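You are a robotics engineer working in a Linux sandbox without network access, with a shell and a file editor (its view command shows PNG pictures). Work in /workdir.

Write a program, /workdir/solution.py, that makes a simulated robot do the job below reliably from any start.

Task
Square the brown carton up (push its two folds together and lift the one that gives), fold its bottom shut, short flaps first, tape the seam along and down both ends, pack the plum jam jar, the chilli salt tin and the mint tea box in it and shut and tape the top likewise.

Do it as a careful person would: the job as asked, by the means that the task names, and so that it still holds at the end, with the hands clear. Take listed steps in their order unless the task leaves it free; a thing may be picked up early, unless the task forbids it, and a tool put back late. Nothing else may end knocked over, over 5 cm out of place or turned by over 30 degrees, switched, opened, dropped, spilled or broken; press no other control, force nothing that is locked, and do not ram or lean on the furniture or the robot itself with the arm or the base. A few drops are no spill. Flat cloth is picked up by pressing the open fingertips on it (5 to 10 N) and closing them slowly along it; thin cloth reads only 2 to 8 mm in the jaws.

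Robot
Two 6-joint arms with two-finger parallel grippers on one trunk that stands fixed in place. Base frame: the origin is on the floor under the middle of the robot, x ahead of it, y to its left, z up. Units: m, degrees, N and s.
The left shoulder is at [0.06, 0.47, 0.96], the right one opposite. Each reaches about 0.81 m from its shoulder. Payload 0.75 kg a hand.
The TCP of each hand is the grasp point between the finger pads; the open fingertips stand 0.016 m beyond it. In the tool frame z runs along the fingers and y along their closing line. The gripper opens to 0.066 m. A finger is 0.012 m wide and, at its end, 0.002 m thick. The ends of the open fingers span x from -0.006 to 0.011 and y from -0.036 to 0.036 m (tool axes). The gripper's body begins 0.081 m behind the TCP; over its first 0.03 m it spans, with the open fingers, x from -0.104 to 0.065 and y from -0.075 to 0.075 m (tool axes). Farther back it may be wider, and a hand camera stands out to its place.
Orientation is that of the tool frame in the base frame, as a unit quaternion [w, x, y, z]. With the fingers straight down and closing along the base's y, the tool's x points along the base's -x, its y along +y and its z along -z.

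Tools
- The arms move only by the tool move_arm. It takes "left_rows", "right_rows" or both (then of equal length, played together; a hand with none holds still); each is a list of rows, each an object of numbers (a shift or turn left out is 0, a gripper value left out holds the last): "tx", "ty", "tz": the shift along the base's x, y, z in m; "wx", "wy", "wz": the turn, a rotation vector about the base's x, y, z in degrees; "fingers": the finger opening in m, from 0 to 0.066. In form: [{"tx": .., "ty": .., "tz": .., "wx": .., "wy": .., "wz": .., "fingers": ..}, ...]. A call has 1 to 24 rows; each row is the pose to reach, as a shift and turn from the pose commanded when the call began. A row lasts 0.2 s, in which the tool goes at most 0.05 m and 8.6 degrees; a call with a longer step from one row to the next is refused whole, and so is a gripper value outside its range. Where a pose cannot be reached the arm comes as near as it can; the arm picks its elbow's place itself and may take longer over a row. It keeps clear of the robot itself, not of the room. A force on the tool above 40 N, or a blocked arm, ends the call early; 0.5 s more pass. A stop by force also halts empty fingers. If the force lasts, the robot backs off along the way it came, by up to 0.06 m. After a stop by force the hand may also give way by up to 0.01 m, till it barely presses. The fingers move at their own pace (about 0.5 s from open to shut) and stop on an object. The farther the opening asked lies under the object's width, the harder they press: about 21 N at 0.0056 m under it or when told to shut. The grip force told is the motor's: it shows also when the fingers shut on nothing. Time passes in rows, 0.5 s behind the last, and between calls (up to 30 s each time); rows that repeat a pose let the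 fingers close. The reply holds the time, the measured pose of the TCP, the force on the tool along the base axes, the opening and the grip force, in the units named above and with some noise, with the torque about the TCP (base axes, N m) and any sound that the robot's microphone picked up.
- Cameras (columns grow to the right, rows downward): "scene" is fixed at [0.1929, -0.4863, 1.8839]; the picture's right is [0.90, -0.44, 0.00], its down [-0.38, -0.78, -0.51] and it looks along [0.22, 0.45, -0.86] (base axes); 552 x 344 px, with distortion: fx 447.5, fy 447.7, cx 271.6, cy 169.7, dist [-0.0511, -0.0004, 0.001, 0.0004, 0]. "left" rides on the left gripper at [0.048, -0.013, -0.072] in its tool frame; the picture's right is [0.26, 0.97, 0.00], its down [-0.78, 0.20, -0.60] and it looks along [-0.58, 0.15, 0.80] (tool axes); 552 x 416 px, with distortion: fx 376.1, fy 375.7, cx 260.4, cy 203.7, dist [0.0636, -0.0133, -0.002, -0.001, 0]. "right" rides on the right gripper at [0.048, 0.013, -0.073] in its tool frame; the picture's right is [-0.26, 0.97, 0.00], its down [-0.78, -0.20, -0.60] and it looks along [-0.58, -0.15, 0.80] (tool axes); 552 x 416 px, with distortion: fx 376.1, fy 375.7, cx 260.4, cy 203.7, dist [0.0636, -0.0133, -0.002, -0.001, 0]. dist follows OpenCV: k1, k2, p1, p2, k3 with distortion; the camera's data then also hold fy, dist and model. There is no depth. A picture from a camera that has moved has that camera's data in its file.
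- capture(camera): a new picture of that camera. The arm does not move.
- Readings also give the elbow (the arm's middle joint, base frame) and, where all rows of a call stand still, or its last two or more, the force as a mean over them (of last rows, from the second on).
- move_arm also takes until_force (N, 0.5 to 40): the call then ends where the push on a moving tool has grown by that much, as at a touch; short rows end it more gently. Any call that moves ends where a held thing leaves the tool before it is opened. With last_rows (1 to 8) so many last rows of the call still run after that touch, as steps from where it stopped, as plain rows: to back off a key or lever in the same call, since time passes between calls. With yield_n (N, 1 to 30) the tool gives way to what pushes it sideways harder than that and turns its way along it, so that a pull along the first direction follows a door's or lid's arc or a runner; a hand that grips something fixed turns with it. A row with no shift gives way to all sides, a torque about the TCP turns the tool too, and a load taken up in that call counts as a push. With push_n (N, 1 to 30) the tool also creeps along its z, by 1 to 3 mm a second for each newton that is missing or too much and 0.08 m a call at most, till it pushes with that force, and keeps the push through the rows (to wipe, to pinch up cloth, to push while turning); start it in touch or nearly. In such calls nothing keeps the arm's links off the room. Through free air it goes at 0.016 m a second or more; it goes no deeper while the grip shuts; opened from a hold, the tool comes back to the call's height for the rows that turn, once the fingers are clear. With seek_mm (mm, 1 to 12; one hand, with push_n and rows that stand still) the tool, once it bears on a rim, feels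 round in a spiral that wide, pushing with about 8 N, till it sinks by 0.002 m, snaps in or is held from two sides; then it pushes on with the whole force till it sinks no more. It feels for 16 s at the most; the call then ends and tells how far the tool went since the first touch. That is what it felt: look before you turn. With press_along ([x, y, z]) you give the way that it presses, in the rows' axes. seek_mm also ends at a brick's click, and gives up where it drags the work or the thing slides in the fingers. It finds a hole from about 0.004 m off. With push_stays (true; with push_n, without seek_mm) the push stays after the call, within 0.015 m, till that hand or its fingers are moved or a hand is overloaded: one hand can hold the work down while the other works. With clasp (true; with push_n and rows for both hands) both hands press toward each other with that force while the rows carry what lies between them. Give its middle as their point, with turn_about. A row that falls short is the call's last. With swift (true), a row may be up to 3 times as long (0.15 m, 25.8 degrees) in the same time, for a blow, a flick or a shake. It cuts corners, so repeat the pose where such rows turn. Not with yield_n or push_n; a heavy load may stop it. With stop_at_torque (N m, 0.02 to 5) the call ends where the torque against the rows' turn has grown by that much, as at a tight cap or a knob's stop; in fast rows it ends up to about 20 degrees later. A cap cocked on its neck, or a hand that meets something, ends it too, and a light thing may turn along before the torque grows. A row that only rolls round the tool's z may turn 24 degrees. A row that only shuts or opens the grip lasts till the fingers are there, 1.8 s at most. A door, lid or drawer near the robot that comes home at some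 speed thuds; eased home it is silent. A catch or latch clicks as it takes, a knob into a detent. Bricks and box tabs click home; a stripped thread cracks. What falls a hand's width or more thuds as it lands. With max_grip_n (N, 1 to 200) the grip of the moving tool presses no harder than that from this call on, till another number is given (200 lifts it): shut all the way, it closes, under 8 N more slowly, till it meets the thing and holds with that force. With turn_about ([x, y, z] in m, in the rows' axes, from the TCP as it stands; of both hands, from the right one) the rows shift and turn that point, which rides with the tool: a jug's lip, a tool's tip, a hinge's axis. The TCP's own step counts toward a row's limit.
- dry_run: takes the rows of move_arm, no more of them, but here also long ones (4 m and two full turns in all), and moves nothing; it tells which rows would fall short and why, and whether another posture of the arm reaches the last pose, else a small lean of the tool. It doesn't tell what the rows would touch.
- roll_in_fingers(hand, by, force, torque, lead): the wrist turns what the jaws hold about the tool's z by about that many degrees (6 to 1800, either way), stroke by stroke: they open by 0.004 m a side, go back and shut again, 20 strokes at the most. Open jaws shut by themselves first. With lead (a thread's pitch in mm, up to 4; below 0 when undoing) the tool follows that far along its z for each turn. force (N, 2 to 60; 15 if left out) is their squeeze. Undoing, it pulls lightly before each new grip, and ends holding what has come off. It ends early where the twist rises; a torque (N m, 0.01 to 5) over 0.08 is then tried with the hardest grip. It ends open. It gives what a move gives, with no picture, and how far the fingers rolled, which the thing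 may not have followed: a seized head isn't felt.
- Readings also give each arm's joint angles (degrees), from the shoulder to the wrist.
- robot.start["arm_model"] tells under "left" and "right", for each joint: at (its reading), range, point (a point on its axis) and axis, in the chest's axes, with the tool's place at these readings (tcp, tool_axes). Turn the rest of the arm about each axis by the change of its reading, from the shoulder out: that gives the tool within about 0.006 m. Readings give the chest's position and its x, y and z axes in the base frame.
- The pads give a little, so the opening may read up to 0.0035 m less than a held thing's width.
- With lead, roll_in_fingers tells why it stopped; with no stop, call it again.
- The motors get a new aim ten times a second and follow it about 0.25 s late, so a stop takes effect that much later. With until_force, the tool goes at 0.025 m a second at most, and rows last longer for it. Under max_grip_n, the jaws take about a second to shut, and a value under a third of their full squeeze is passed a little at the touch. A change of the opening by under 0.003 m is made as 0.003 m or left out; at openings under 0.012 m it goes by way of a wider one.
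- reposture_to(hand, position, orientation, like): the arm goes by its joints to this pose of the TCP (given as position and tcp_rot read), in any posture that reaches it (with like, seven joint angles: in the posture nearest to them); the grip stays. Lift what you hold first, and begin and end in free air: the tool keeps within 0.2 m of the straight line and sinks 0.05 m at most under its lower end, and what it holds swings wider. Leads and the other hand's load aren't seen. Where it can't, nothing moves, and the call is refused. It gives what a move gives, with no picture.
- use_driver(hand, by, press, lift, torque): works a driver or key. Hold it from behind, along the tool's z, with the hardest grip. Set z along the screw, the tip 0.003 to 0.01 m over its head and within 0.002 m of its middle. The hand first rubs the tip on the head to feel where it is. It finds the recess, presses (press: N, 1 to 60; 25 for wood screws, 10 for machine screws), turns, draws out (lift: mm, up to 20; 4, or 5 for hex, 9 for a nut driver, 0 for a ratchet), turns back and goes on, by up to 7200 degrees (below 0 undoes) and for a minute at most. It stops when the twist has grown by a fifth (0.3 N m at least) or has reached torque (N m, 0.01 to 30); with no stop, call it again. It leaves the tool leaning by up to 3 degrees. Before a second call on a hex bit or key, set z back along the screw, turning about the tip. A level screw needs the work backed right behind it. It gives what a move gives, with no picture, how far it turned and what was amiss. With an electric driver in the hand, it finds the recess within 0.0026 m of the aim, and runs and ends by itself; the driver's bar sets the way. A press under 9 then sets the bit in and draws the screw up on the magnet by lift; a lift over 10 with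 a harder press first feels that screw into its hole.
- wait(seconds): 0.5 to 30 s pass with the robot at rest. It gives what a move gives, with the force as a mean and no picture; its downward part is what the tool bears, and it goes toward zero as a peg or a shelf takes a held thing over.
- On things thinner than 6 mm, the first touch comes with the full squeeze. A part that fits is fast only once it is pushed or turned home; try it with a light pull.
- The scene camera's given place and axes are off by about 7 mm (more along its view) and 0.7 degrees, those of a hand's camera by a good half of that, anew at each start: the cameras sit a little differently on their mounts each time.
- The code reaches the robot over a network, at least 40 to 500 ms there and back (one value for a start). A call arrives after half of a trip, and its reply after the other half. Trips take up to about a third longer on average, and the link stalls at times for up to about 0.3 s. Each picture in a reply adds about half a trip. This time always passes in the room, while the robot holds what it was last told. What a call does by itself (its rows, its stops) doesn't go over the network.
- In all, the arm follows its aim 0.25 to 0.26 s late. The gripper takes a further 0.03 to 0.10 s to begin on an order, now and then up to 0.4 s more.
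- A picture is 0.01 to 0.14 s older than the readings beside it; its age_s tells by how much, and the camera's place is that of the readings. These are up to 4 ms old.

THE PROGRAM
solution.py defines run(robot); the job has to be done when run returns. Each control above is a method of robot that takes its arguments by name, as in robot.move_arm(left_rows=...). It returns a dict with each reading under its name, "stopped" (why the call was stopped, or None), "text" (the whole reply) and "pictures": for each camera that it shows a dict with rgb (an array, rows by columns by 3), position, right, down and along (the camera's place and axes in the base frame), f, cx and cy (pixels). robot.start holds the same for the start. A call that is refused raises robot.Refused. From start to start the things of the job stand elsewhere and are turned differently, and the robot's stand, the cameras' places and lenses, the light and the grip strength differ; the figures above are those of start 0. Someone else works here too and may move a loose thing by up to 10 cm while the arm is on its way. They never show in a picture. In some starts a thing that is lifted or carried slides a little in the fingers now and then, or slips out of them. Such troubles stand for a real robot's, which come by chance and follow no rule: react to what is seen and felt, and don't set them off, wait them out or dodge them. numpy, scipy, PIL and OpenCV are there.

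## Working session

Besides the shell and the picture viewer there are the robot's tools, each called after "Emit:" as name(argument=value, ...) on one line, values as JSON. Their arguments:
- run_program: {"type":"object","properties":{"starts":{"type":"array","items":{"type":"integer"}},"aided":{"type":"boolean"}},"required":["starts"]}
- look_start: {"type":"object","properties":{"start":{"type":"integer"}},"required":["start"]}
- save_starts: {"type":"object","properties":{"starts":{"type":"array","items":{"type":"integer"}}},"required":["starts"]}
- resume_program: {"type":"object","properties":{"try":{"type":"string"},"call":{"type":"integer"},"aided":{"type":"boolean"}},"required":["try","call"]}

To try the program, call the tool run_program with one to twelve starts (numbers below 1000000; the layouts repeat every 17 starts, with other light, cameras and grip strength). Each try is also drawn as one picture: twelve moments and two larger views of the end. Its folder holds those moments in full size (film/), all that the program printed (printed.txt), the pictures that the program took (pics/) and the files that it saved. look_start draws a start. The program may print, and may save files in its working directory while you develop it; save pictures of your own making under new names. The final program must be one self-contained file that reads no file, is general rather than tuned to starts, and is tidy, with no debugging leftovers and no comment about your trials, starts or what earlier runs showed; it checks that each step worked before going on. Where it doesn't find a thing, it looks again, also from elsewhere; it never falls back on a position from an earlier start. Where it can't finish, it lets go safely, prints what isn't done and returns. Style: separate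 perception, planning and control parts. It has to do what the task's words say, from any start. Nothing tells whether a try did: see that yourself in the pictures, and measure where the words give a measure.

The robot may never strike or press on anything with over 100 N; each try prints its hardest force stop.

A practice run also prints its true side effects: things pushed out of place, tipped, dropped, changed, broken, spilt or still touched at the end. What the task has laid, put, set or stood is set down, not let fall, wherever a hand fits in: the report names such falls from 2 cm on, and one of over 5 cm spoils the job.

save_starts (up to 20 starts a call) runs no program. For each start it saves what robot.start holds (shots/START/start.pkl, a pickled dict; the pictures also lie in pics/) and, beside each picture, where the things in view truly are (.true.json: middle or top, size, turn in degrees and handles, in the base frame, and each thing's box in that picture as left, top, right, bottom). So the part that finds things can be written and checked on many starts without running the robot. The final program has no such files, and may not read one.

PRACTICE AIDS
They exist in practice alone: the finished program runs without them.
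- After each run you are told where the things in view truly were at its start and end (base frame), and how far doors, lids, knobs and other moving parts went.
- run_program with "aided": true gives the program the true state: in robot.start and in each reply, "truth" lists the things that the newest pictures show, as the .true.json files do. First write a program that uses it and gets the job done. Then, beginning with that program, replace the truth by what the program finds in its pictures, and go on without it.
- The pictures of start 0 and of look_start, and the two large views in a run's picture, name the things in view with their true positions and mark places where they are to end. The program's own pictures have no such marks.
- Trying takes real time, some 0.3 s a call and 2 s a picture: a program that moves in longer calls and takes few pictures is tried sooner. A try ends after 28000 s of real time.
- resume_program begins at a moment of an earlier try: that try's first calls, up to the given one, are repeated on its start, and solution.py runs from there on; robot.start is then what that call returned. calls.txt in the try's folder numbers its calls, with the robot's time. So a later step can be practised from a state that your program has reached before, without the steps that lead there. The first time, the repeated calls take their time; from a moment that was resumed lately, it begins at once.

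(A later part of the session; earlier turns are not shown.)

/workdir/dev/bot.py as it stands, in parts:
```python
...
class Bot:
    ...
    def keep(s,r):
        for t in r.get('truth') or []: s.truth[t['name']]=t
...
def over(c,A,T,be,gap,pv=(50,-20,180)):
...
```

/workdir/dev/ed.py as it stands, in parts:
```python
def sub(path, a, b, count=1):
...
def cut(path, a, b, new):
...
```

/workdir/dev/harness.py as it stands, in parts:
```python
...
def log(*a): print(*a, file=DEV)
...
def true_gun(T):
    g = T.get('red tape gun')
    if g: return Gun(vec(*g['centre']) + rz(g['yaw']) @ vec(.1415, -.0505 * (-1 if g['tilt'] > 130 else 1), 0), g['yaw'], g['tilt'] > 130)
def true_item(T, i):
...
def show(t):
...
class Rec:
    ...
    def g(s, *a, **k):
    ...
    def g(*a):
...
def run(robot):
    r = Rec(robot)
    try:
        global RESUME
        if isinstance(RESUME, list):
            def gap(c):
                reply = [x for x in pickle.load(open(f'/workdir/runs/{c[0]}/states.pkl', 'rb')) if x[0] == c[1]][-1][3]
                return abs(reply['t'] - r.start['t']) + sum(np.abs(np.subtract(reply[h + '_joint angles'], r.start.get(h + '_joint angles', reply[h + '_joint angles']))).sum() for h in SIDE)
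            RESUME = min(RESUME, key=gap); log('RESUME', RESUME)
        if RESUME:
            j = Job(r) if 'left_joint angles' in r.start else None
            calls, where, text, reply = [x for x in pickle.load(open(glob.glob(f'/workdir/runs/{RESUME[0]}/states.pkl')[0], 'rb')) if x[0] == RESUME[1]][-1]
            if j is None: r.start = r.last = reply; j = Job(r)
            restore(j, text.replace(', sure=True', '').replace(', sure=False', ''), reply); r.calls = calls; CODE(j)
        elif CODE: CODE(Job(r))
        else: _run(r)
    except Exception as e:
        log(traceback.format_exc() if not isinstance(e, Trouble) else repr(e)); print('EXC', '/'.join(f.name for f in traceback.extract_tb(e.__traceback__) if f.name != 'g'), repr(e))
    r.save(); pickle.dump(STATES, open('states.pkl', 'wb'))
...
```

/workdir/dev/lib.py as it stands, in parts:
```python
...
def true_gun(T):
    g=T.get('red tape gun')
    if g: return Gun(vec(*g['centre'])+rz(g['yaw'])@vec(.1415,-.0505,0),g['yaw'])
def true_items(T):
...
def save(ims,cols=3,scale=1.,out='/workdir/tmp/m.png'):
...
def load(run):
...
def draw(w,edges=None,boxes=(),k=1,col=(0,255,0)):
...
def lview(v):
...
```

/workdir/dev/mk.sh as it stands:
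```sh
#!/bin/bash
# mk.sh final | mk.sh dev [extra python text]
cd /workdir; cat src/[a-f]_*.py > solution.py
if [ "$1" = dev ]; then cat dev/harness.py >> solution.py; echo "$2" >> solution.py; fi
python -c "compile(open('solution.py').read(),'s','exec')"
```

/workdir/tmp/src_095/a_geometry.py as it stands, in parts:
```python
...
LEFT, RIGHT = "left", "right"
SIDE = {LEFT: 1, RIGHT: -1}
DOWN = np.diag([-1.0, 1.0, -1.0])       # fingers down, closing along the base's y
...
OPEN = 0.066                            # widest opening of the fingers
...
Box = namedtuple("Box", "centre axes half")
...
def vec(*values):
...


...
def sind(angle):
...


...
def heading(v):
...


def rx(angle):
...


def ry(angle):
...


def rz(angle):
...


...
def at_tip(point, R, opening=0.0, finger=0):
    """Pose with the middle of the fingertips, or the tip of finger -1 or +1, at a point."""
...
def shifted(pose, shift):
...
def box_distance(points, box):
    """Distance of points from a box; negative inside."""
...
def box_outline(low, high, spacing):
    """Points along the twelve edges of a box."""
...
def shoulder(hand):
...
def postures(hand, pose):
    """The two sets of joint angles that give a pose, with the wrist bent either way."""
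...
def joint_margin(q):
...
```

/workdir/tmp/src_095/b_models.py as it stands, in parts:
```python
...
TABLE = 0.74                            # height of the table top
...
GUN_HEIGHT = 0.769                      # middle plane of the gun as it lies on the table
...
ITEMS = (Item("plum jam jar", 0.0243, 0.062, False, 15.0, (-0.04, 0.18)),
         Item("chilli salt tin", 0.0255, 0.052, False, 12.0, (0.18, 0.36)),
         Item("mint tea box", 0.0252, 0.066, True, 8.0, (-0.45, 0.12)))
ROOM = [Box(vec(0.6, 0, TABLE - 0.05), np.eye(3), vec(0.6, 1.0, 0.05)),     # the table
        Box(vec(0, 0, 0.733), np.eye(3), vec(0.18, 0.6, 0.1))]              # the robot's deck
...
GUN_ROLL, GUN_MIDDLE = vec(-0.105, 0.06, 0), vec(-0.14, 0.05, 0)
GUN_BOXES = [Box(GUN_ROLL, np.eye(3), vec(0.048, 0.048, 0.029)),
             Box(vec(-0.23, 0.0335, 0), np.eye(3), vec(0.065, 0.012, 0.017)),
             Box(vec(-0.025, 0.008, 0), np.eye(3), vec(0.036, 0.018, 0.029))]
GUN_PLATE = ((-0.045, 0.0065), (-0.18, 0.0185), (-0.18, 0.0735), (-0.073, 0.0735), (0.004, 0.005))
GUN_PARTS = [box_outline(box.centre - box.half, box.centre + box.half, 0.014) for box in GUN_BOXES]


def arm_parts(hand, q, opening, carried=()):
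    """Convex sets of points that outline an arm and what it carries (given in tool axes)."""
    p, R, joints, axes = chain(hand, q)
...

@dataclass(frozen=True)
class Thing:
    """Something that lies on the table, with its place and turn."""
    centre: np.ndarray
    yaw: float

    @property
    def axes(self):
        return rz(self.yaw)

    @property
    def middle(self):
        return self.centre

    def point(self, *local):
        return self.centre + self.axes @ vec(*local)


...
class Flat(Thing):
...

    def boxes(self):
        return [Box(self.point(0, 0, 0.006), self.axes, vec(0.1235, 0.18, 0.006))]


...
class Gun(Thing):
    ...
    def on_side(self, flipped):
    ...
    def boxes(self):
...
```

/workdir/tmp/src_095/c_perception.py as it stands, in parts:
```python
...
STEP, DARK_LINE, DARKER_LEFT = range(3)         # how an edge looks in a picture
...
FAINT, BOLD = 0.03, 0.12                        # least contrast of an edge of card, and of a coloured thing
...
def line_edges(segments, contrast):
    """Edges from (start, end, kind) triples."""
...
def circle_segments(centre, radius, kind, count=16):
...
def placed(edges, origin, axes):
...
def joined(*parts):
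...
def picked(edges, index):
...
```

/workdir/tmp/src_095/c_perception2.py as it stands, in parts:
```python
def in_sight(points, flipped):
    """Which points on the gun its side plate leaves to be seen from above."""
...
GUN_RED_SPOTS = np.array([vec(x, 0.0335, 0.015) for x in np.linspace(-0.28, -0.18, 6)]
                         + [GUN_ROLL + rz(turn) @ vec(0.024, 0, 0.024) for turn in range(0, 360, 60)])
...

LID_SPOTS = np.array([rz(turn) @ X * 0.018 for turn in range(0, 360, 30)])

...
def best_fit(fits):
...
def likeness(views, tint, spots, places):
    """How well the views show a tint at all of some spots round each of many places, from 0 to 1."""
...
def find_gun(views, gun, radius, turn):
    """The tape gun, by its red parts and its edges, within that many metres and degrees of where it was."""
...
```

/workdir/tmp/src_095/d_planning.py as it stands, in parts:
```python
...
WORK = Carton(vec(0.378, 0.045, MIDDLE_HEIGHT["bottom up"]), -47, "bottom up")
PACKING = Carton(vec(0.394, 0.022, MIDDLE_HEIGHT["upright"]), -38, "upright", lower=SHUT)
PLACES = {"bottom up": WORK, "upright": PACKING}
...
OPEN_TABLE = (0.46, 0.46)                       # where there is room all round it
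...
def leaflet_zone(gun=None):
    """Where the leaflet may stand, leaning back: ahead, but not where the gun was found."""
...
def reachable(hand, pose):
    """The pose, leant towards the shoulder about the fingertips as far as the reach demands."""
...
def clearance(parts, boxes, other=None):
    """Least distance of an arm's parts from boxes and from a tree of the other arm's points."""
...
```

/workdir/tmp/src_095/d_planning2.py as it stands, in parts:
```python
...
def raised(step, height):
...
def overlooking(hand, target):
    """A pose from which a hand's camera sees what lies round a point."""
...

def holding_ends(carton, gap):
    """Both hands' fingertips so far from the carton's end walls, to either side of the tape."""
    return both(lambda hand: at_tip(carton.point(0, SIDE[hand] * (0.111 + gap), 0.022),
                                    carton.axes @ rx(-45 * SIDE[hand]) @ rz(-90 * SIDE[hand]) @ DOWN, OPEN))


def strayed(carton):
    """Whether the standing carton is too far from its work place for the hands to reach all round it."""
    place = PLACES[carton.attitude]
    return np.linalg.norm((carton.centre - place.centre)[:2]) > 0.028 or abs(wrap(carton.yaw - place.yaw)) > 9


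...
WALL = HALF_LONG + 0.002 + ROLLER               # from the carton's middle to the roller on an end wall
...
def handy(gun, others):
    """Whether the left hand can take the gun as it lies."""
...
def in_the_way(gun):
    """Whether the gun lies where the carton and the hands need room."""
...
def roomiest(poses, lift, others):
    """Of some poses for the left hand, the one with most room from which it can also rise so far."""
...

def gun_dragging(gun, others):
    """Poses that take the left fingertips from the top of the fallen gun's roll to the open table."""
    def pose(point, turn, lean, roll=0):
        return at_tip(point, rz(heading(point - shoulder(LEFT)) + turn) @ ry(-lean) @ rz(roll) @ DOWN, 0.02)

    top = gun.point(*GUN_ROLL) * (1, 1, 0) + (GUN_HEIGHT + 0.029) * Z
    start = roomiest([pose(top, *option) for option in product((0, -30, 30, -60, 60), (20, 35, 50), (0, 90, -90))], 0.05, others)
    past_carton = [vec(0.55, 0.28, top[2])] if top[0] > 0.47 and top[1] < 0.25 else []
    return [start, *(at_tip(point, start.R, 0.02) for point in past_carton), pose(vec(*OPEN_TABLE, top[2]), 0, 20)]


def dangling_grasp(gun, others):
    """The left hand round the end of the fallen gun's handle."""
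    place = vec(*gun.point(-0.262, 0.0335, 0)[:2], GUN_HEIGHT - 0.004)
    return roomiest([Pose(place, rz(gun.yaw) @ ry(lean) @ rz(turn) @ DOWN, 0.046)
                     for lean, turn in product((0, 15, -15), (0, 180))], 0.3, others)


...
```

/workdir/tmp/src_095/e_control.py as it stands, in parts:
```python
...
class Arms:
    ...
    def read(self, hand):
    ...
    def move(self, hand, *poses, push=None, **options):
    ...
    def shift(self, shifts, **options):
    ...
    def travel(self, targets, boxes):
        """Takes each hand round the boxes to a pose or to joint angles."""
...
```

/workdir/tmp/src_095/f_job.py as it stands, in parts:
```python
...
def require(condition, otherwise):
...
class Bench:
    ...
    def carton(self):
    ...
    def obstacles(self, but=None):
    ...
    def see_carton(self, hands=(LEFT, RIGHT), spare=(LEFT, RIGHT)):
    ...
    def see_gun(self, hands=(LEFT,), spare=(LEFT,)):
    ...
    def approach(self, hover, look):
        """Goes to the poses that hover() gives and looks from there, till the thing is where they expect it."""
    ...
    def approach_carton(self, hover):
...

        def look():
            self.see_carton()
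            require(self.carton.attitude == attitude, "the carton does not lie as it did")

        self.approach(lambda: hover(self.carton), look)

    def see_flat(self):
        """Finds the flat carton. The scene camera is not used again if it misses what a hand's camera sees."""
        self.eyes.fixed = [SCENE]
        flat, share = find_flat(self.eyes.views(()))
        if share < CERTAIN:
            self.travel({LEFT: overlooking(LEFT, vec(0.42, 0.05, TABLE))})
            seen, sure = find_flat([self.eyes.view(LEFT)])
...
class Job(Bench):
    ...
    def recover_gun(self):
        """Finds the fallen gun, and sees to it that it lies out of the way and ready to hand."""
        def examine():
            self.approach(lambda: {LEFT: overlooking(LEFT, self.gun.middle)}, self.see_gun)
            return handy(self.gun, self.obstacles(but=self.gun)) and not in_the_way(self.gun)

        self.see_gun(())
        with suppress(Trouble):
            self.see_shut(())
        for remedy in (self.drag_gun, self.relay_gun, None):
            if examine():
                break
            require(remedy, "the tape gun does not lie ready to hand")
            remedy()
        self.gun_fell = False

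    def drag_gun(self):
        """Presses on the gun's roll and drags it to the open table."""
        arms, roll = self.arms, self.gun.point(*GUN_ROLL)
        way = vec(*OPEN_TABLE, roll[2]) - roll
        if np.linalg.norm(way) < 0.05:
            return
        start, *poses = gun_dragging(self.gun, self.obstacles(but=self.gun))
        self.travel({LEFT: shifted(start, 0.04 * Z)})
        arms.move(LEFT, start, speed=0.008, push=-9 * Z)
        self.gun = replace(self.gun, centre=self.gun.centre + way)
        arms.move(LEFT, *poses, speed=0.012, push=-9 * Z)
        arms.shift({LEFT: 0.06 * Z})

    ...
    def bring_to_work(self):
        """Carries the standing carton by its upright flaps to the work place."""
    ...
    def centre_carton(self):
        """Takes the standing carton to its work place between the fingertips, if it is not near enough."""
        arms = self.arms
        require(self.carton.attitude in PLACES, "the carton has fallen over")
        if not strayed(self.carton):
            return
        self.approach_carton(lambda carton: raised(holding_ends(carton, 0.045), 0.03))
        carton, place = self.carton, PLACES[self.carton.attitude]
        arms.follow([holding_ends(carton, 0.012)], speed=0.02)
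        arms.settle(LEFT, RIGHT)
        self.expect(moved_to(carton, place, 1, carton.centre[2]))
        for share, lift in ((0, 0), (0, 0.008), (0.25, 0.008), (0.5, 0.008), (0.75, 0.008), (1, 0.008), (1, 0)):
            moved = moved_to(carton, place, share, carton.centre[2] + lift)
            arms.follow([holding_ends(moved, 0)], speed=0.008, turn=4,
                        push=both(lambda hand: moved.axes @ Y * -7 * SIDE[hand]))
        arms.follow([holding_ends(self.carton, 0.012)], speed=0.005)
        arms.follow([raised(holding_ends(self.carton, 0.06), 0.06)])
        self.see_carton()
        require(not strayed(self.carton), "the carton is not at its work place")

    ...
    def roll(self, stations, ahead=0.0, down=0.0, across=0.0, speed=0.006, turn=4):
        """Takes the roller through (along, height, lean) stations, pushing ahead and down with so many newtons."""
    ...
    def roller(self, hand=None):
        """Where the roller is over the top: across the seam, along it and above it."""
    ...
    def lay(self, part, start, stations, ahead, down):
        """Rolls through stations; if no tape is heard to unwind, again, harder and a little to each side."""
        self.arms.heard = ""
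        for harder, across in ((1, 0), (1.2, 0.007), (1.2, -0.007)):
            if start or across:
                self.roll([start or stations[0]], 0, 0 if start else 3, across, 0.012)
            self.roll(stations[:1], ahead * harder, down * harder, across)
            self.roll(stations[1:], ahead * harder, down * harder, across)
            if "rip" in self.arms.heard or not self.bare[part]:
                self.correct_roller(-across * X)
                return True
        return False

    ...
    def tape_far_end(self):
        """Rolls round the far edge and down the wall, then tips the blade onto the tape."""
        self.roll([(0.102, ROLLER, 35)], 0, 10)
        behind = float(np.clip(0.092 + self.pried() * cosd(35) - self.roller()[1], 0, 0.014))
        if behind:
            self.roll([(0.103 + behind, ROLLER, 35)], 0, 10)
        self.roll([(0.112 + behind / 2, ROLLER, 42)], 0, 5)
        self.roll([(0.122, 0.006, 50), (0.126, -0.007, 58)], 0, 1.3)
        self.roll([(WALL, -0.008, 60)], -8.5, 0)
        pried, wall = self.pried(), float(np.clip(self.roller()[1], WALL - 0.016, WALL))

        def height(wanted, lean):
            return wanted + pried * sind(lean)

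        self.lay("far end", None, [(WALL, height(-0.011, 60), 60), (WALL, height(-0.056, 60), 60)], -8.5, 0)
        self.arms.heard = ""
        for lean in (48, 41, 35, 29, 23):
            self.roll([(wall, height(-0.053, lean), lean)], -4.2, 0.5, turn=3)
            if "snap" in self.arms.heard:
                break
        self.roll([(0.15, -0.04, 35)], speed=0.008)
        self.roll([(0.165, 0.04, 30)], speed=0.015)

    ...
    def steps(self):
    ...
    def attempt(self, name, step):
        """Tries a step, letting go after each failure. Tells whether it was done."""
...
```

```bash
cd /workdir; sed -n 1,8p src/c_perception2.py; grep -n "^def search\b\|^def search(" -A34 src/c_perception.py; grep -n "^def fit_pose" -A28 src/c_perception.py;  grep -n "    def sees" -A16 src/c_perception.py; grep -n "^def nudged\|^def placed\|^def circle_segments" -A7 src/c_perception*.py | cut -d- -f3-
```

```text
def in_sight(points, flipped):
    """Which points on the gun its side plate leaves to be seen from above."""
    return (points[:, 0] < -0.184) | (points[:, 1] > 0.077) | (not flipped)


def gun_edges(flipped):
273:def search(views, shape, thing, shifts, turns, step, keep, weights=1):
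274-    """The few best poses, all unlike each other, among weighted shifts and turns of a thing with that shape."""
275-    scores = np.zeros((len(turns), len(shifts)))
276-    for view in views:
277-        maps = view.maps_at(thing.centre, 0.7 * step, shape(thing)[0].contrast.min())
278-        for row, turn in zip(scores, turns):
279-            edges, boxes = shape(nudged(thing, (0, 0, turn)))
280-            edges = picked(edges, slice(None, None, 2))
281-            if boxes:
282-                edges = picked(edges, view.shows(edges, boxes))
283-            if len(edges.points):
284-                row += edge_scores(view, maps, edges, shifts)
285-    scores *= weights
286-    found = []
287-    for _ in range(keep):
288-        turn, shift = np.unravel_index(scores.argmax(), scores.shape)
289-        found.append(nudged(thing, (*shifts[shift, :2], turns[turn])))
290-        scores[np.ix_(np.abs(wrap(turns - turns[turn])) < 13, np.linalg.norm(shifts - shifts[shift], axis=1) < 2.5 * step)] = -9
291-    return found
292-
293-
294-def flat_shape(flat):
295-    return placed(FLAT_EDGES, flat.centre, flat.axes), ()
296-
297-
298-def fit_pose(views, shape, thing, reaches=(8, 6, 4, 3)):
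299-    """The thing moved onto its edges in the views, and the share of its edge points that confirm it."""
300-    values, _, counts = fit_edges(views, lambda values: shape(nudged(thing, values)), vec(0.01, 0.01, 5), reaches)
301-    return nudged(thing, values), counts[:, 0].sum() / max(counts[:, 1].sum(), 0.5 * len(shape(thing)[0].points))
302-
303-
304-def find_flat(views):
305-    """The flat carton anywhere on the table."""
306-    guesses = search(views, flat_shape, Flat(TABLE * Z, 0), table_grid((0.26, -0.2), (0.62, 0.3), 0.01),
307-                     np.arange(-180, 180, 4.0), 0.01, 6)
298:def fit_pose(views, shape, thing, reaches=(8, 6, 4, 3)):
299-    """The thing moved onto its edges in the views, and the share of its edge points that confirm it."""
300-    values, _, counts = fit_edges(views, lambda values: shape(nudged(thing, values)), vec(0.01, 0.01, 5), reaches)
301-    return nudged(thing, values), counts[:, 0].sum() / max(counts[:, 1].sum(), 0.5 * len(shape(thing)[0].points))
302-
303-
304-def find_flat(views):
305-    """The flat carton anywhere on the table."""
306-    guesses = search(views, flat_shape, Flat(TABLE * Z, 0), table_grid((0.26, -0.2), (0.62, 0.3), 0.01),
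307-                     np.arange(-180, 180, 4.0), 0.01, 6)
308-    return max((fit_pose(views, flat_shape, guess) for guess in guesses), key=lambda fit: fit[1])
309-
310-
311-HAND_SPREAD = vec(4, 4, 4, 0.45, 0.45, 0.45, 1, 1, 1, 3, 3, 4, 2.5, 2.5, 1.5)
312-ERROR_SPREAD = {SCENE: vec(6, 6, 9, 0.7, 0.7, 0.7), LEFT: HAND_SPREAD, RIGHT: HAND_SPREAD}
313-
314-
315-def register(view, flat):
316-    """Moves a hand's camera to where it sees the flat carton as its picture does. Tells how well that went."""
317-    fits, given = [], view.camera
318-    for guess in search([view], flat_shape, flat, table_grid((-0.06, -0.06), (0.06, 0.06), 0.006),
319-                        np.arange(-14, 14.1, 2), 0.008, 3):
320-        view.camera = first = given.moved(flat.centre - guess.centre, rz(flat.yaw - guess.yaw), guess.centre)
321-        counts = fit_edges([view], lambda values: flat_shape(flat), vec(0.01, 0.01, 0.015, 4, 4, 4), (14, 10, 7, 5, 4),
322-                           lambda _, values: first.moved(values[:3], from_rotvec(values[3:]), flat.centre))[2][0]
323-        fits.append((counts[0] / max(counts[1], 80), view.camera))
324-        view.camera = given
325-    share, view.camera = max(fits, key=lambda fit: fit[0])
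326-    return share
84:    def sees(self, points, boxes=()):
85-        """Which points are in the picture, with neither the robot nor a box before them."""
86-        seen = sample(self.free, self.camera.project(points)) > 0.99
87-        for box in boxes:
88-            start = (points - box.centre) @ box.axes
89-            ray = (self.camera.position - points) @ box.axes + 1e-12
90-            ends = (np.stack([-box.half, box.half])[:, None] * 0.999 - start) / ray
91-            enter, leave = ends.min(0).max(1), ends.max(0).min(1)
92-            seen &= (enter > leave) | (leave * np.linalg.norm(ray, axis=1) < 0.001)
93-        return seen
94-
95-    def shows(self, edges, boxes):
96-        """Which edge points are to be seen, and not end-on."""
97-        ray = edges.points - self.camera.position
98-        return self.sees(edges.points, boxes) & (np.abs((ray * edges.along).sum(1)) < 0.96 * np.linalg.norm(ray, axis=1))
99-
100-    def tints(self, points):
src/c_perception.py:139:def circle_segments(centre, radius, kind, count=16):
    corners = [vec(*centre) + rz(360 * index / count) @ X * radius * 1.012 for index in range(count + 1)]
    return [(start, end, kind) for start, end in zip(corners, corners[1:])]


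src/c_perception.py:144:def placed(edges, origin, axes):
    return edges._replace(points=origin + edges.points @ axes.T, along=edges.along @ axes.T)


def joined(*parts):
    return Edges(*map(np.concatenate, zip(*parts)))



src/c_perception.py:257:def nudged(thing, values):
    """The thing shifted by the first two values and turned by the third."""
    return replace(thing, centre=thing.centre + vec(*values[:2], 0), yaw=wrap(thing.yaw + values[2]))


def support(views, edges, boxes, centre):
    """The sum of what the views show of edges there, one for each clear edge point; and how many points they see."""
    total, count = 0.0, 0
```

```bash
cd /workdir; grep -n "flipped\|on_side" src/*.py dev/*.py | grep -v "posture(" | cut -c1-150; cat dev/ed.py; grep -n "^SURE\|^NEARBY\|SURE," src/*.py | head -3; grep -n "def job_at" -A12 dev/lib.py; grep -n "def lview" -A10 dev/lib.py; grep -n "^def draw" -A10 dev/lib.py
```

```text
src/b_models.py:97:    flipped: bool = False
src/b_models.py:101:        return rz(self.yaw) @ ry(-4.5) * (1, -1, 1) if self.flipped else rz(self.yaw)
src/b_models.py:107:    def on_side(self, flipped):
src/b_models.py:108:        return Gun(vec(*self.centre[:2], GUN_HEIGHT + 0.008 * flipped), self.yaw, flipped)
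src/c_perception2.py:3:def in_sight(points, flipped):
src/c_perception2.py:5:    return (points[:, 0] < -0.184) | (points[:, 1] > 0.077) | (not flipped)
src/c_perception2.py:8:def gun_edges(flipped):
src/c_perception2.py:16:    if not flipped:
src/c_perception2.py:22:GUN_EDGES = {flipped: gun_edges(flipped) for flipped in (False, True)}
src/c_perception2.py:30:    return placed(GUN_EDGES[gun.flipped], gun.centre, gun.axes), [handle._replace(half=handle.half - 0.002)]
src/c_perception2.py:122:        spots = GUN_RED_SPOTS[in_sight(GUN_RED_SPOTS, gun.flipped)]
src/d_planning2.py:231:        return not gun.flipped and clearance(arm_parts(LEFT, q, 0.05), others) > 0.008
src/e_control.py:170:        return postures(hand, reachable(hand, shifted(pose, -self.arm[hand].base)))[flipped]
src/f_job.py:71:            return best_fit(find_gun(views, gun.on_side(side), 0.3, 180) for side in {False, self.gun_fell})
src/f_job.py:185:        require(not self.gun.flipped, "the tape gun lies upside down")
src/f_job.py:743:        if gun.flipped or np.linalg.norm(gun.middle - home.middle) > 0.04 or abs(wrap(gun.yaw - home.yaw)) > 26:
dev/harness.py:36:    if getattr(t, 'flipped', 0): s += ' flipped'
def sub(path, a, b, count=1):
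    s=open(path).read(); assert a in s, (path, a[:60]); open(path,'w').write(s.replace(a,b,count))
def cut(path, a, b, new):
    s=open(path).read(); i=s.index(a); j=s.index(b,i); open(path,'w').write(s[:i]+new+s[j:])
A,B,C1,C,D1,D,E_,F=['/workdir/src/'+n+'.py' for n in 'a_geometry b_models c_perception c_perception2 d_planning d_planning2 e_control f_job'.split()]
H='/workdir/dev/harness.py'
src/c_perception.py:11:SURE, CERTAIN = 0.5, 0.72                       # support by edges that confirms a thing, and that ends the search for it
src/c_perception.py:12:NEARBY, ANYWHERE = 0.02, 0.12                   # how far from its last place a thing is looked for
src/f_job.py:128:        require(share > SURE, "the flat carton is not to be seen")
51:def job_at(run, call):
52-    calls, where, text, reply = [x for x in pickle.load(open(glob.glob(f'/workdir/runs/{run}/states.pkl')[0], 'rb')) if x[0] == call][-1]
53-    class R_: start = reply; Refused = KeyError
54-    j = Job(R_); d, j.arms.arm, j.eyes.errors = eval(text, dict(globals(), array=np.array, Item=lambda name, **k: next(i for i in ITEMS if i.name == name), Hold=lambda **k: Hold(**{'width': .0217, **k}))); vars(j).update(d)
55-    if j.hold: j.arms.carry(LEFT, gun_load(j.hold))
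56-    return j
47:def lview(v):
48-    d,arms,E=st(v); return mkview(v,E)
49-def pics(run,idx,cols=3,scale=1.):
50-    L=load(run); save([L[i]['picture']['rgb'] if L[i]['camera']=='scene' else L[i]['picture']['rgb'][::-1,::-1] for i in idx],cols,scale); return L
51-def job_at(run, call):
52-    calls, where, text, reply = [x for x in pickle.load(open(glob.glob(f'/workdir/runs/{run}/states.pkl')[0], 'rb')) if x[0] == call][-1]
53-    class R_: start = reply; Refused = KeyError
54-    j = Job(R_); d, j.arms.arm, j.eyes.errors = eval(text, dict(globals(), array=np.array, Item=lambda name, **k: next(i for i in ITEMS if i.name == name), Hold=lambda **k: Hold(**{'width': .0217, **k}))); vars(j).update(d)
55-    if j.hold: j.arms.carry(LEFT, gun_load(j.hold))
56-    return j
34:def draw(w,edges=None,boxes=(),k=1,col=(0,255,0)):
35-    im=cv2.resize(w.rgb,None,fx=k,fy=k,interpolation=cv2.INTER_CUBIC); m=cv2.resize(w.free,None,fx=k,fy=k)<.5; im[m]=im[m]*.7+vec(0,0,70)
36-    if edges is not None:
37-        for u in w.camera.project(edges.points[w.sees(edges.points,boxes)]): cv2.circle(im,tuple(np.round((u+.5)*k-.5).astype(int)),1,col,-1)
38-    return im if w.name=='scene' else im[::-1,::-1]
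39-def startview(n,cam='scene'):
40-    s=start(n); return mkview(dict(camera=cam,picture=s['pictures'][cam],reply=s))
41-RUNS62=(102,105,109,110,113,117)
42-def load62(n):
43-    L=load(f'062_start{n}'); E=pickle.load(open(f'/workdir/tmp/E{n}.pkl','rb')); T={}
44-    for v in L: T.update(v['T'])
```

```bash
cd /workdir; cat > tmp/e1.py <<'EOF'
exec(open('dev/ed.py').read())
cut(B,'@dataclass(frozen=True)\nclass Gun(Thing):','    def boxes(self):\n        return [Box(self.point(*box.centre)','''@dataclass(frozen=True)
class Gun(Thing):
    """The tape gun on the table, from its roller."""
    lie: str = "on its plate"

    @property
    def axes(self):
        return rz(self.yaw) @ GUN_LIES[self.lie][0]

    @property
    def middle(self):
        return self.point(*GUN_MIDDLE)

    def lying(self, lie):
        return Gun(vec(*self.centre[:2], GUN_LIES[lie][1]), self.yaw, lie)

''')
sub(B,'GUN_PARTS = [box_outline(box.centre - box.half, box.centre + box.half, 0.014) for box in GUN_BOXES]\n','''GUN_PARTS = [box_outline(box.centre - box.half, box.centre + box.half, 0.014) for box in GUN_BOXES]
# Its axes and its roller's height in each way that it can lie. Flipped, it is taken as its mirror image.
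GUN_LIES = {"on its plate": (np.eye(3), GUN_HEIGHT), "flipped": (ry(-4.5) * (1, -1, 1), GUN_HEIGHT + 0.008),
            "on its roll": (ry(-22) @ rx(-90), TABLE + 0.147)}
''')
cut(C,'def in_sight(points, flipped):','LID_SPOTS =','''def beside_plate(points):
    """Which points on the flipped gun its side plate leaves to be seen from above."""
    return (points[:, 0] < -0.184) | (points[:, 1] > 0.077)


def gun_looks(lie):
    """The gun's edges, and spots on its red parts, that are to be seen from above."""
    def plate(z, corners):
        return [((*start, z), (*end, z), STEP) for start, end in zip(corners, corners[1:])]

    lengths = np.linspace(-0.28, -0.18, 6)
    segments = [((-0.288, y, z), (-0.172, y, z), STEP) for y in (0.023, 0.044) for z in (0.0155, -0.0155)]
    if lie == "on its roll":
        segments += [rim for z in (0.024, -0.024) for rim in circle_segments(GUN_ROLL + z * Z, 0.0535, STEP, 20)
                     if rim[0][1] + rim[1][1] < 2 * GUN_ROLL[1] + 0.02]
        segments += plate(-0.031, GUN_PLATE[:2]) + [((-0.294, 0.024, -0.012), (-0.294, 0.024, 0.012), STEP)]
        return line_edges(segments, BOLD), np.array([vec(x, 0.023, z) for x in lengths for z in (-0.006, 0.006)])
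    rim = GUN_ROLL + 0.024 * Z
    segments += (circle_segments(rim, 0.0535, STEP, 20) + circle_segments(rim, 0.0363, DARK_LINE, 20)
                 + circle_segments(0.024 * Z, 0.0125, STEP, 6))
    segments += [((x, 0.026, 0.014), (x, 0.041, 0.014), STEP) for x in (-0.294, -0.167)]
    edges = line_edges(segments, BOLD)
    spots = np.array([vec(x, 0.0335, 0.015) for x in lengths] + [rim + rz(turn) @ X * 0.024 for turn in range(0, 360, 60)])
    if lie == "flipped":
        edges = joined(picked(edges, beside_plate(edges.points)), line_edges(plate(0.029, GUN_PLATE), BOLD))
        spots = spots[beside_plate(spots)]
    return edges, spots


GUN_LOOKS = {lie: gun_looks(lie) for lie in GUN_LIES}
GUN_RED = (0.65, -0.13)


def gun_shape(gun):
    handle = gun.boxes()[1]
    return placed(GUN_LOOKS[gun.lie][0], gun.centre, gun.axes), [handle._replace(half=handle.half - 0.002)]


''')
sub(C,'''        spots = GUN_RED_SPOTS[in_sight(GUN_RED_SPOTS, gun.flipped)]
        return likeness(views, GUN_RED, spots @ gun.axes.T, gun.centre + shifts) ** 2''','''        return likeness(views, GUN_RED, GUN_LOOKS[gun.lie][1] @ gun.axes.T, gun.centre + shifts) ** 2''')
sub(D,'return not gun.flipped and clearance','return gun.lie == "on its plate" and clearance')
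sub(F,'''            return best_fit(find_gun(views, gun.on_side(side), 0.3, 180) for side in {False, self.gun_fell})''','''            return best_fit(find_gun(views, gun.lying(lie), 0.3, 180) for lie in (GUN_LIES if self.gun_fell else [gun.lie]))''')
sub(F,'require(not self.gun.flipped, "the tape gun lies upside down")','require(self.gun.lie == "on its plate", "the tape gun does not lie on its plate")')
sub(F,'if gun.flipped or np.linalg','if gun.lie != home.lie or np.linalg')
cut(F,'        def examine():\n','        self.see_gun(())\n        with suppress','''        def look():
            self.approach(lambda: {LEFT: overlooking(LEFT, self.gun.middle)}, self.see_gun)

        def examine():
            look()
            if self.gun.lie == "on its roll":
                self.topple_gun()
                look()
            require(self.gun.lie != "on its roll", "the tape gun still stands on its roll")
            return handy(self.gun, self.obstacles(but=self.gun)) and not in_the_way(self.gun)

''')
sub(F,'    def drag_gun(self):\n','''    def topple_gun(self):
        """Tips the gun that stands on its roll over."""
        start, end, self.gun_fell = *gun_toppling(self.gun, self.obstacles(but=self.gun)), True
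        self.travel({LEFT: shifted(start, 0.08 * Z)})
        self.arms.move(LEFT, start, speed=0.015)
        self.arms.move(LEFT, end, speed=0.006)
        self.arms.shift({LEFT: 0.1 * Z})
        self.gun = Gun(vec(*(self.gun.centre + end.p - start.p)[:2], GUN_HEIGHT), self.gun.yaw)

    def drag_gun(self):
'''.replace("start, end, self.gun_fell = *gun_toppling(self.gun, self.obstacles(but=self.gun)), True","start, end = gun_toppling(self.gun, self.obstacles(but=self.gun))"))
cut(D,'def gun_dragging(gun, others):','def dangling_grasp','''def poking(point, turn=0, lean=20, roll=0):
    """The left fingertips at a point, leant away from the shoulder."""
    return at_tip(point, rz(heading(point - shoulder(LEFT)) + turn) @ ry(-lean) @ rz(roll) @ DOWN, 0.02)


def ways_to_poke(point):
    return [poking(point, *option) for option in product((0, -30, 30, -60, 60), (20, 35, 50), (0, 90, -90))]


def gun_toppling(gun, others):
    """Start and end of a push that tips the gun off its roll: onto its plate, if there is room on that side."""
    top = gun.point(*GUN_ROLL) + 0.03 * Z

    def room(way):
        landing = vec(*(top + 0.09 * way)[:2], GUN_HEIGHT)
        return min(0.06, landing[0] - 0.24, *(box_distance(landing[None], box)[0] for box in others))

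    way = max((-gun.axes[:, 2], gun.axes[:, 2]), key=room)
    start = roomiest(ways_to_poke(top - 0.065 * way), 0.08, others + gun.boxes())
    return start, shifted(start, 0.1 * way)


def gun_dragging(gun, others):
    """Poses that take the left fingertips from the top of the fallen gun's roll to the open table."""
    top = gun.point(*GUN_ROLL) * (1, 1, 0) + (GUN_HEIGHT + 0.029) * Z
    start = roomiest(ways_to_poke(top), 0.05, others)
    past_carton = [vec(0.55, 0.28, top[2])] if top[0] > 0.47 and top[1] < 0.25 else []
    return [start, *(at_tip(point, start.R, 0.02) for point in past_carton), poking(vec(*OPEN_TABLE, top[2]))]


''')
# far wall
cut(F,'        self.roll([(WALL, -0.008, 60)], -8.5, 0)\n','        self.arms.heard = ""\n        for lean in (48','''        self.roll([(WALL, -0.008, 62)], -8.5, 0)
        wall = float(np.clip(self.roller()[1] + 0.004, WALL - 0.012, WALL))     # keeps up the push on a yielding grip
        self.roll([(wall, self.pried() * sind(63) - 0.013, 63)], -8.5, 0)
        pried = self.pried()

        def height(wanted, lean):
            return wanted + pried * sind(lean)

        self.lay("far end", None, [(wall, height(-0.011, 63), 63), (wall, height(-0.056, 63), 63)], -8.5, 0)
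''')
sub(F,"self.roll([(wall, height(-0.053, lean), lean)], -4.2, 0.5, turn=3)","self.roll([(wall - 0.004, height(-0.053, lean), lean)], -4.2, 0.5, turn=3)")
# centring
cut(D,'def holding_ends(carton, gap):','def strayed','''def holding_ends(carton, gap):
    """The hands so far from the carton's end walls: the open left one guides it, the shut right one carries it."""
    def pose(hand, R, opening):
        return at_tip(carton.point(0, SIDE[hand] * (0.111 + gap), 0.004), carton.axes @ R @ DOWN, opening)

    return {LEFT: pose(LEFT, rx(-45) @ rz(-90), OPEN), RIGHT: pose(RIGHT, rx(42) @ rz(20), 0.0)}


''')
sub(F,'''        if not strayed(self.carton):
            return
        self.approach_carton(lambda carton: raised(holding_ends(carton, 0.045), 0.03))''','''        if not strayed(self.carton):
            return
        if self.carton.attitude == "bottom up" and max(self.carton.upper) < 25:
            return self.bring_to_work()
        self.approach_carton(lambda carton: raised(holding_ends(carton, 0.035), 0.03))''')
sub(H,"g['yaw'], g['tilt'] > 130)","g['yaw'], 'flipped' if g['tilt'] > 130 else 'on its plate')")
sub(H,"    if g: return Gun(","    if g and 50 < g['tilt'] <= 130: return Gun(vec(*g['centre']) + rz(g['yaw']) @ ry(-22) @ rx(-90) @ vec(.1415, -.0505, 0), g['yaw'], 'on its roll')\n    if g: return Gun(")
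sub(H,"if getattr(t, 'flipped', 0): s += ' flipped'","if getattr(t, 'lie', 'on its plate') != 'on its plate': s += ' ' + t.lie")
sub(H,".replace(', sure=True', '')",".replace(', flipped=False', '').replace('flipped=True', \"lie='flipped'\").replace(', sure=True', '')")
sub('dev/lib.py',"eval(text, dict(globals(), array=np.array, Item=lambda name, **k: next(i for i in ITEMS if i.name == name), Hold","eval(text.replace(', flipped=False', '').replace('flipped=True', \"lie='flipped'\"), dict(globals(), array=np.array, Item=lambda name, **k: next(i for i in ITEMS if i.name == name), Hold")
EOF
python tmp/e1.py; grep -n "def st(" -A4 dev/lib.py; grep -n "def load(" -A10 dev/lib.py; sed -n 1,8p dev/lib.py
```

```text
46:def st(v): return eval(v["state"].replace(', sure=True','').replace(', sure=False',''),dict(globals(),array=np.array,Hold=(lambda H_:lambda **k:H_(**{"width":.0217,**k}))(Hold),Item=lambda name,**k: next(i for i in ITEMS if i.name==name)))
47-def lview(v):
48-    d,arms,E=st(v); return mkview(v,E)
49-def pics(run,idx,cols=3,scale=1.):
50-    L=load(run); save([L[i]['picture']['rgb'] if L[i]['camera']=='scene' else L[i]['picture']['rgb'][::-1,::-1] for i in idx],cols,scale); return L
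25:def load(run):
26-    L=pickle.load(open(sorted(glob.glob(f'/workdir/runs/{run}*/log.pkl'),key=len)[0],'rb'))
27-    for v in L: v['picture']['rgb']=cv2.imdecode(v.pop('jpg'),1); v['T']={t['name']:t for t in v['truth'] or []}
28-    return L
29-ERR0={LEFT:np.zeros(15),RIGHT:np.zeros(15),'scene':np.zeros(6)}
30-def mkview(v,E=ERR0):
31-    r=v['reply']; q={h:np.delete(r[h+'_joint angles'],2) for h in SIDE}
32-    parts=[p for h in SIDE for p in arm_parts(h,q[h]+E[h][6:12],r[h+'_gripper_width'])]
33-    w=View(v['camera'],v['picture'],q.get(v['camera']),E[v['camera']],parts); w.rgb=v['picture']['rgb']; return w
34-def draw(w,edges=None,boxes=(),k=1,col=(0,255,0)):
35-    im=cv2.resize(w.rgb,None,fx=k,fy=k,interpolation=cv2.INTER_CUBIC); m=cv2.resize(w.free,None,fx=k,fy=k)<.5; im[m]=im[m]*.7+vec(0,0,70)
import glob,pickle,json,os,sys,time
for f in sorted(glob.glob('/workdir/src/[a-f]_*.py')): exec(compile(open(f).read(),f,'exec'))
np.set_printoptions(precision=3,suppress=True,linewidth=200)
def truths(n):
    T={}
    for f in glob.glob(f'/workdir/shots/{n}/pics/*.true.json'):
        t=json.load(open(f)); T.update({a['name']:a for a in (t if isinstance(t,list) else t['things'])})
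    return T
```

```bash
cd /workdir; sed -i 's/(0.111 + gap), 0.004), carton.axes @ R @ DOWN/(0.111 + gap), 0.014), carton.axes @ R @ DOWN/' src/d_planning2.py; python - <<'EOF'
exec(open('dev/ed.py').read())
sub('dev/lib.py','eval(v["state"].replace(','''eval(v["state"].replace(', flipped=False','').replace('flipped=True',"lie='flipped'").replace(''')
EOF
cat > tmp/g1.py <<'EOF'
exec(open('dev/lib.py').read())
ims=[]
for run,idx in (('095_start283',[(106,),(107,108),(109,110)]),('089_start266',[(80,),(81,82)]),('090_start273',[(84,),(85,86),(87,88)]),('090_start279',[(85,),(86,87)]),('095_start173',[(134,),(135,136)])):
    L=load(run)
    g=next(L[i]['T']['red tape gun'] for i in range(idx[0][0],idx[0][0]+5) if 'red tape gun' in L[i]['T'])
    for ii in idx:
        views=[lview(L[i]) for i in ii]; t=time.time()
        fits=[find_gun(views,Gun(vec(*g['centre'])+vec(.05,-.06,0),0).lying(lie),0.3,180) for lie in GUN_LIES]
        f,s=best_fit(fits)
        print(run,[L[i]['camera'] for i in ii],[round(float(x[1]),2) for x in fits],f.lie,f.middle,round(f.yaw),'true',g['centre'],g['yaw'],g['tilt'],'%.0fs'%(time.time()-t))
        if len(ii)>1 and g['tilt']==90:
            e,b=gun_shape(fits[2][0]); ims.append(draw(views[-1],e,b))
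save(ims[:6],3,.7)
EOF
OMP_NUM_THREADS=1 python tmp/g1.py
```

```text
095_start283 ['scene'] [0.14, 0.31, 0.51] on its roll [0.321 0.378 0.788] 16 true [0.338, 0.383, 0.785] 11.0 90 5s
095_start283 ['scene', 'left'] [0.19, 0.33, 0.59] on its roll [0.348 0.387 0.788] 11 true [0.338, 0.383, 0.785] 11.0 90 6s
095_start283 ['scene', 'left'] [0.29, 0.32, 0.62] on its roll [0.338 0.385 0.788] 10 true [0.338, 0.383, 0.785] 11.0 90 5s
089_start266 ['scene'] [0.18, 0.4, 0.48] on its roll [0.414 0.458 0.788] -82 true [0.412, 0.458, 0.789] -84.0 90 4s
089_start266 ['scene', 'left'] [0.22, 0.34, 0.51] on its roll [0.414 0.459 0.788] -83 true [0.412, 0.458, 0.789] -84.0 90 6s
090_start273 ['scene'] [0.28, 0.45, 0.69] on its roll [0.582 0.049 0.788] 103 true [0.584, 0.054, 0.789] 102.0 90 4s
090_start273 ['left', 'scene'] [0.31, 0.38, 0.58] on its roll [0.583 0.049 0.788] 102 true [0.584, 0.054, 0.789] 102.0 90 6s
090_start273 ['left', 'scene'] [0.3, 0.44, 0.75] on its roll [0.582 0.049 0.788] 103 true [0.584, 0.054, 0.789] 102.0 90 6s
090_start279 ['scene'] [0.11, 0.6, 0.44] flipped [0.463 0.163 0.766] 97 true [0.467, 0.158, 0.767] 95.0 176 4s
090_start279 ['scene', 'left'] [0.23, 0.68, 0.4] flipped [0.463 0.163 0.766] 96 true [0.467, 0.158, 0.767] 95.0 176 7s
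095_start173 ['scene'] [0.93, 0.42, 0.5] on its plate [0.405 0.288 0.769] 59 true [0.41, 0.287, 0.769] 59.0 0 4s
095_start173 ['scene', 'scene'] [0.9, 0.4, 0.51] on its plate [0.405 0.287 0.769] 59 true [0.41, 0.287, 0.769] 59.0 0 8s
```

View /workdir/tmp/m.png

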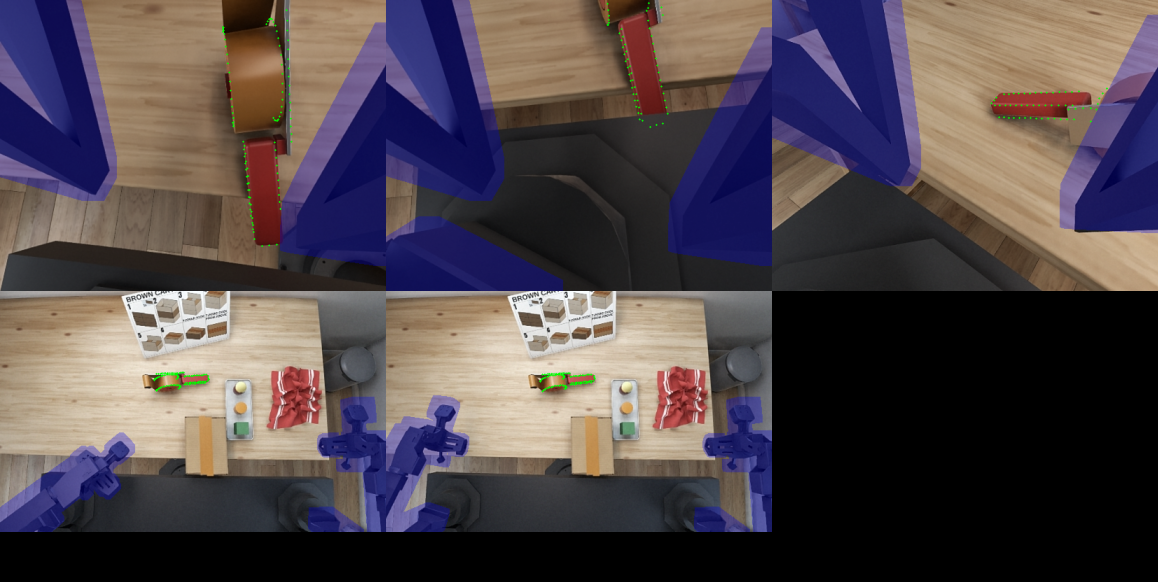

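```bash
cd /workdir; python - <<'EOF'
exec(open('dev/ed.py').read())
sub(C,'''    handle = gun.boxes()[1]
    return placed(GUN_LOOKS[gun.lie][0], gun.centre, gun.axes), [handle._replace(half=handle.half - 0.002)]''','''    roll, handle, _ = gun.boxes()
    hiding = [handle._replace(half=handle.half - 0.001)]
    if gun.lie == "on its roll":
        hiding += [Box(roll.centre, gun.axes @ rz(turn), vec(0.046, 0.025, 0.023)) for turn in (0, 60, 120)]
    return placed(GUN_LOOKS[gun.lie][0], gun.centre, gun.axes), hiding''')
EOF
OMP_NUM_THREADS=1 python tmp/g1.py | cut -c1-110
```

```text
095_start283 ['scene'] [0.14, 0.29, 0.57] on its roll [0.326 0.378 0.788] 17 true [0.338, 0.383, 0.785] 11.0 9
095_start283 ['scene', 'left'] [0.15, 0.27, 0.64] on its roll [0.34  0.385 0.788] 11 true [0.338, 0.383, 0.785
095_start283 ['scene', 'left'] [0.22, 0.33, 0.63] on its roll [0.338 0.384 0.788] 10 true [0.338, 0.383, 0.785
089_start266 ['scene'] [0.19, 0.43, 0.51] on its roll [0.416 0.459 0.788] -84 true [0.412, 0.458, 0.789] -84.0
089_start266 ['scene', 'left'] [0.2, 0.34, 0.55] on its roll [0.412 0.472 0.788] -82 true [0.412, 0.458, 0.789
090_start273 ['scene'] [0.29, 0.4, 0.78] on its roll [0.581 0.05  0.788] 102 true [0.584, 0.054, 0.789] 102.0 
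090_start273 ['left', 'scene'] [0.29, 0.34, 0.6] on its roll [0.582 0.05  0.788] 101 true [0.584, 0.054, 0.789
090_start273 ['left', 'scene'] [0.29, 0.39, 0.74] on its roll [0.581 0.052 0.788] 104 true [0.584, 0.054, 0.78
090_start279 ['scene'] [0.25, 0.59, 0.44] flipped [0.463 0.163 0.766] 97 true [0.467, 0.158, 0.767] 95.0 176 3
090_start279 ['scene', 'left'] [0.21, 0.72, 0.28] flipped [0.463 0.163 0.766] 96 true [0.467, 0.158, 0.767] 95
095_start173 ['scene'] [0.89, 0.44, 0.4] on its plate [0.405 0.288 0.769] 59 true [0.41, 0.287, 0.769] 59.0 0 
095_start173 ['scene', 'scene'] [0.88, 0.46, 0.41] on its plate [0.405 0.287 0.769] 59 true [0.41, 0.287, 0.76
```

```bash
cd /workdir; dev/mk.sh dev ""; OMP_NUM_THREADS=1 timeout 500 python dev/m1.py 9 2 | tail -5 | cut -c1-420; grep -n "^> 350\|^> 35[0-9] " runs/095_start283/dev.txt; grep -n "PLACES" src/*.py | head -3; cat > tmp/t_rec2.py <<'EOF'
RESUME = ('095_start283', 350)
def displace(j, dx, dy, turn):
    a = j.carton.attitude; keep = PLACES[a]
    PLACES[a] = replace(keep, centre=keep.centre + vec(dx, dy, 0), yaw=keep.yaw + turn)
    ok = j.attempt('displacing', j.centre_carton); PLACES[a] = keep
    log('VARIANT away', ok, show(j.carton))
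    ok = j.attempt('back', j.centre_carton); log('VARIANT back', ok, show(j.carton))
def CODE(j):
    j.attempt('recover', j.recover_gun)
    j.see_carton()
    displace(j, 0.06, -0.04, 15)
    for n, step in j.steps()[3:]:
        if not j.attempt(n, step): return
        if 'spreading' in n: displace(j, 0.04, 0.06, -15)
        if 'tin' in n.split(): displace(j, -0.04, 0.05, 12)
EOF
cat > tmp/g2.py <<'EOF'
exec(open('dev/lib.py').read())
for c in (WORK,PACKING):
    for dx,dy,t in ((0,0,0),(.06,-.04,15),(.04,.06,-15),(-.04,.05,12),(-.05,-.05,0),(.1,0,0),(0,-.1,20),(0,.1,-20),(.07,.07,0),(0,0,35),(0,0,-35)):
        m=replace(c,centre=c.centre+vec(dx,dy,0),yaw=c.yaw+t); out=[]
        for st_ in (raised(holding_ends(m,.035),.03),holding_ends(m,0),raised(holding_ends(m,.06),.06)):
            for h,p in st_.items():
                try: q=postures(h,reachable(h,p))[0]; out.append('%.0f/%.0f'%(joint_margin(q),1000*clearance(arm_parts(h,q,p.opening),ROOM)))
                except Trouble as e: out.append('X'+h[0])
        print(c.attitude,dx,dy,t,*out)
for g in (Gun(vec(.468,.408,0),11),Gun(vec(.424,.345,0),-84),Gun(vec(.56,.165,0),102),Gun(vec(.5,.3,0),30),Gun(vec(.3,.4,0),170)):
    g=g.lying('on its roll')
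    try:
        a,b=gun_toppling(g,WORK.boxes()+[leaflet_zone()]); print(g.middle,g.yaw,a.p,b.p,'plate side' if (b.p-a.p)@g.axes[:,2]<0 else 'other')
    except Trouble as e: print(g.middle,e)
EOF
python tmp/g2.py
```

```text
9 t [4, 63, 91, 232, 271, 304, 324, 345, 366, 516, 516, 520] calls 268 cpu 13 {'take_gun/t:cartonr': -1, 'grip_handle:gunl': -1, 'take_gun:cartonr': -1, 'take_gun:backl': 6, 'lay:hands': 2, 'tape_near_end:hands': 5, 'tape_seam:hands': 9, 'put_gun/t:cartonr': -2, 'put_gun:cartonr': -2, 'release_handle:gunl': 10, 'turn_over:jointl': 10, 'set_down:cartonr': -2, 'shut_top:hands': 11, 'put_gun:backl': 7}
2 t [5, 65, 93, 232, 272, 304, 324, 348, 370, 520, 520, 525] calls 269 cpu 12 {'lay_out:jointr': 8, 'feel_table:thingsr': 8, 'take_gun/t:cartonr': -1, 'grip_handle:gunl': -2, 'take_gun:cartonr': -1, 'lay:hands': 2, 'tape_near_end:hands': 5, 'tape_seam:hands': 9, 'put_gun/t:cartonr': -2, 'put_gun:cartonr': -2, 'release_handle:gunl': 10, 'turn_over:jointl': 10, 'set_down:cartonr': -2, 'shut_top:hands': 11}
367:> 350 t=650 recover_gun pic 106
src/d_planning.py:13:PLACES = {"bottom up": WORK, "upright": PACKING}
src/d_planning2.py:119:    place = PLACES[carton.attitude]
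src/f_job.py:386:        require(self.carton.attitude in PLACES, "the carton has fallen over")
bottom up 0 0 0 15/99 25/92 18/100 21/69 14/99 31/121
bottom up 0.06 -0.04 15 16/100 53/119 16/100 56/114 14/99 50/123
bottom up 0.04 0.06 -15 13/99 20/91 9/98 21/71 Xl 21/111
bottom up -0.04 0.05 12 40/108 47/92 40/107 43/68 34/108 53/116
bottom up -0.05 -0.05 0 22/101 13/81 23/101 4/61 21/101 21/104
bottom up 0.1 0 0 11/99 56/114 9/98 48/110 Xl 60/118
bottom up 0 -0.1 20 31/104 37/112 28/103 41/94 33/104 36/124
bottom up 0 0.1 -20 12/99 17/89 8/98 18/61 15/100 17/107
bottom up 0.07 0.07 0 11/99 47/111 8/98 41/107 14/99 49/114
bottom up 0 0 35 52/112 58/117 47/110 53/113 55/114 56/120
bottom up 0 0 -35 Xl 0/86 Xl 1/61 Xl 2/105
upright 0 0 0 16/90 24/38 15/60 20/39 17/100 -11/61
upright 0.06 -0.04 15 18/90 52/92 15/60 44/62 20/101 49/116
upright 0.04 0.06 -15 4/85 8/41 1/57 8/47 8/98 12/54
upright -0.04 0.05 12 37/90 29/37 34/60 18/34 40/107 46/61
upright -0.05 -0.05 0 21/90 26/18 19/60 15/0 23/102 5/48
upright 0.1 0 0 4/84 49/92 1/55 40/62 6/98 55/114
upright 0 -0.1 20 28/90 38/92 23/60 43/62 32/104 36/102
upright 0 0.1 -20 4/88 7/18 2/60 9/9 7/98 9/48
upright 0.07 0.07 0 4/89 44/92 4/60 35/62 7/98 51/99
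upright 0 0 35 46/90 47/92 40/60 40/62 51/112 53/113
upright 0 0 -35 Xl -10/18 Xl -11/-7 Xl -7/44
[0.359 0.387 0.788] 11 [0.372 0.464 0.832] [0.391 0.366 0.832] plate side
[0.412 0.455 0.788] -84 [0.479 0.431 0.837] [0.379 0.421 0.837] plate side
[0.583 0.056 0.788] the left hand cannot get at the fallen tape gun
[0.404 0.244 0.788] 30 [0.399 0.323 0.837] [0.449 0.237 0.837] plate side
[0.409 0.381 0.788] 170 [0.352 0.316 0.832] [0.37  0.415 0.832] plate side
```

```bash
cd /workdir; python - <<'EOF'
exec(open('dev/ed.py').read())
sub(F,"raised(holding_ends(self.carton, 0.06), 0.06)","raised(holding_ends(self.carton, 0.035), 0.03)")
EOF
dev/mk.sh dev "$(cat tmp/t_rec2.py)"; sed -n 348,354p runs/095_start283/calls.txt | cut -c1-120
```

```text
348 645.2 s move_arm
349 647.8 s reposture_to
350 650.2 s reposture_to
351 650.5 s capture
352 655.1 s move_arm
353 657.1 s move_arm
354 657.4 s capture
```

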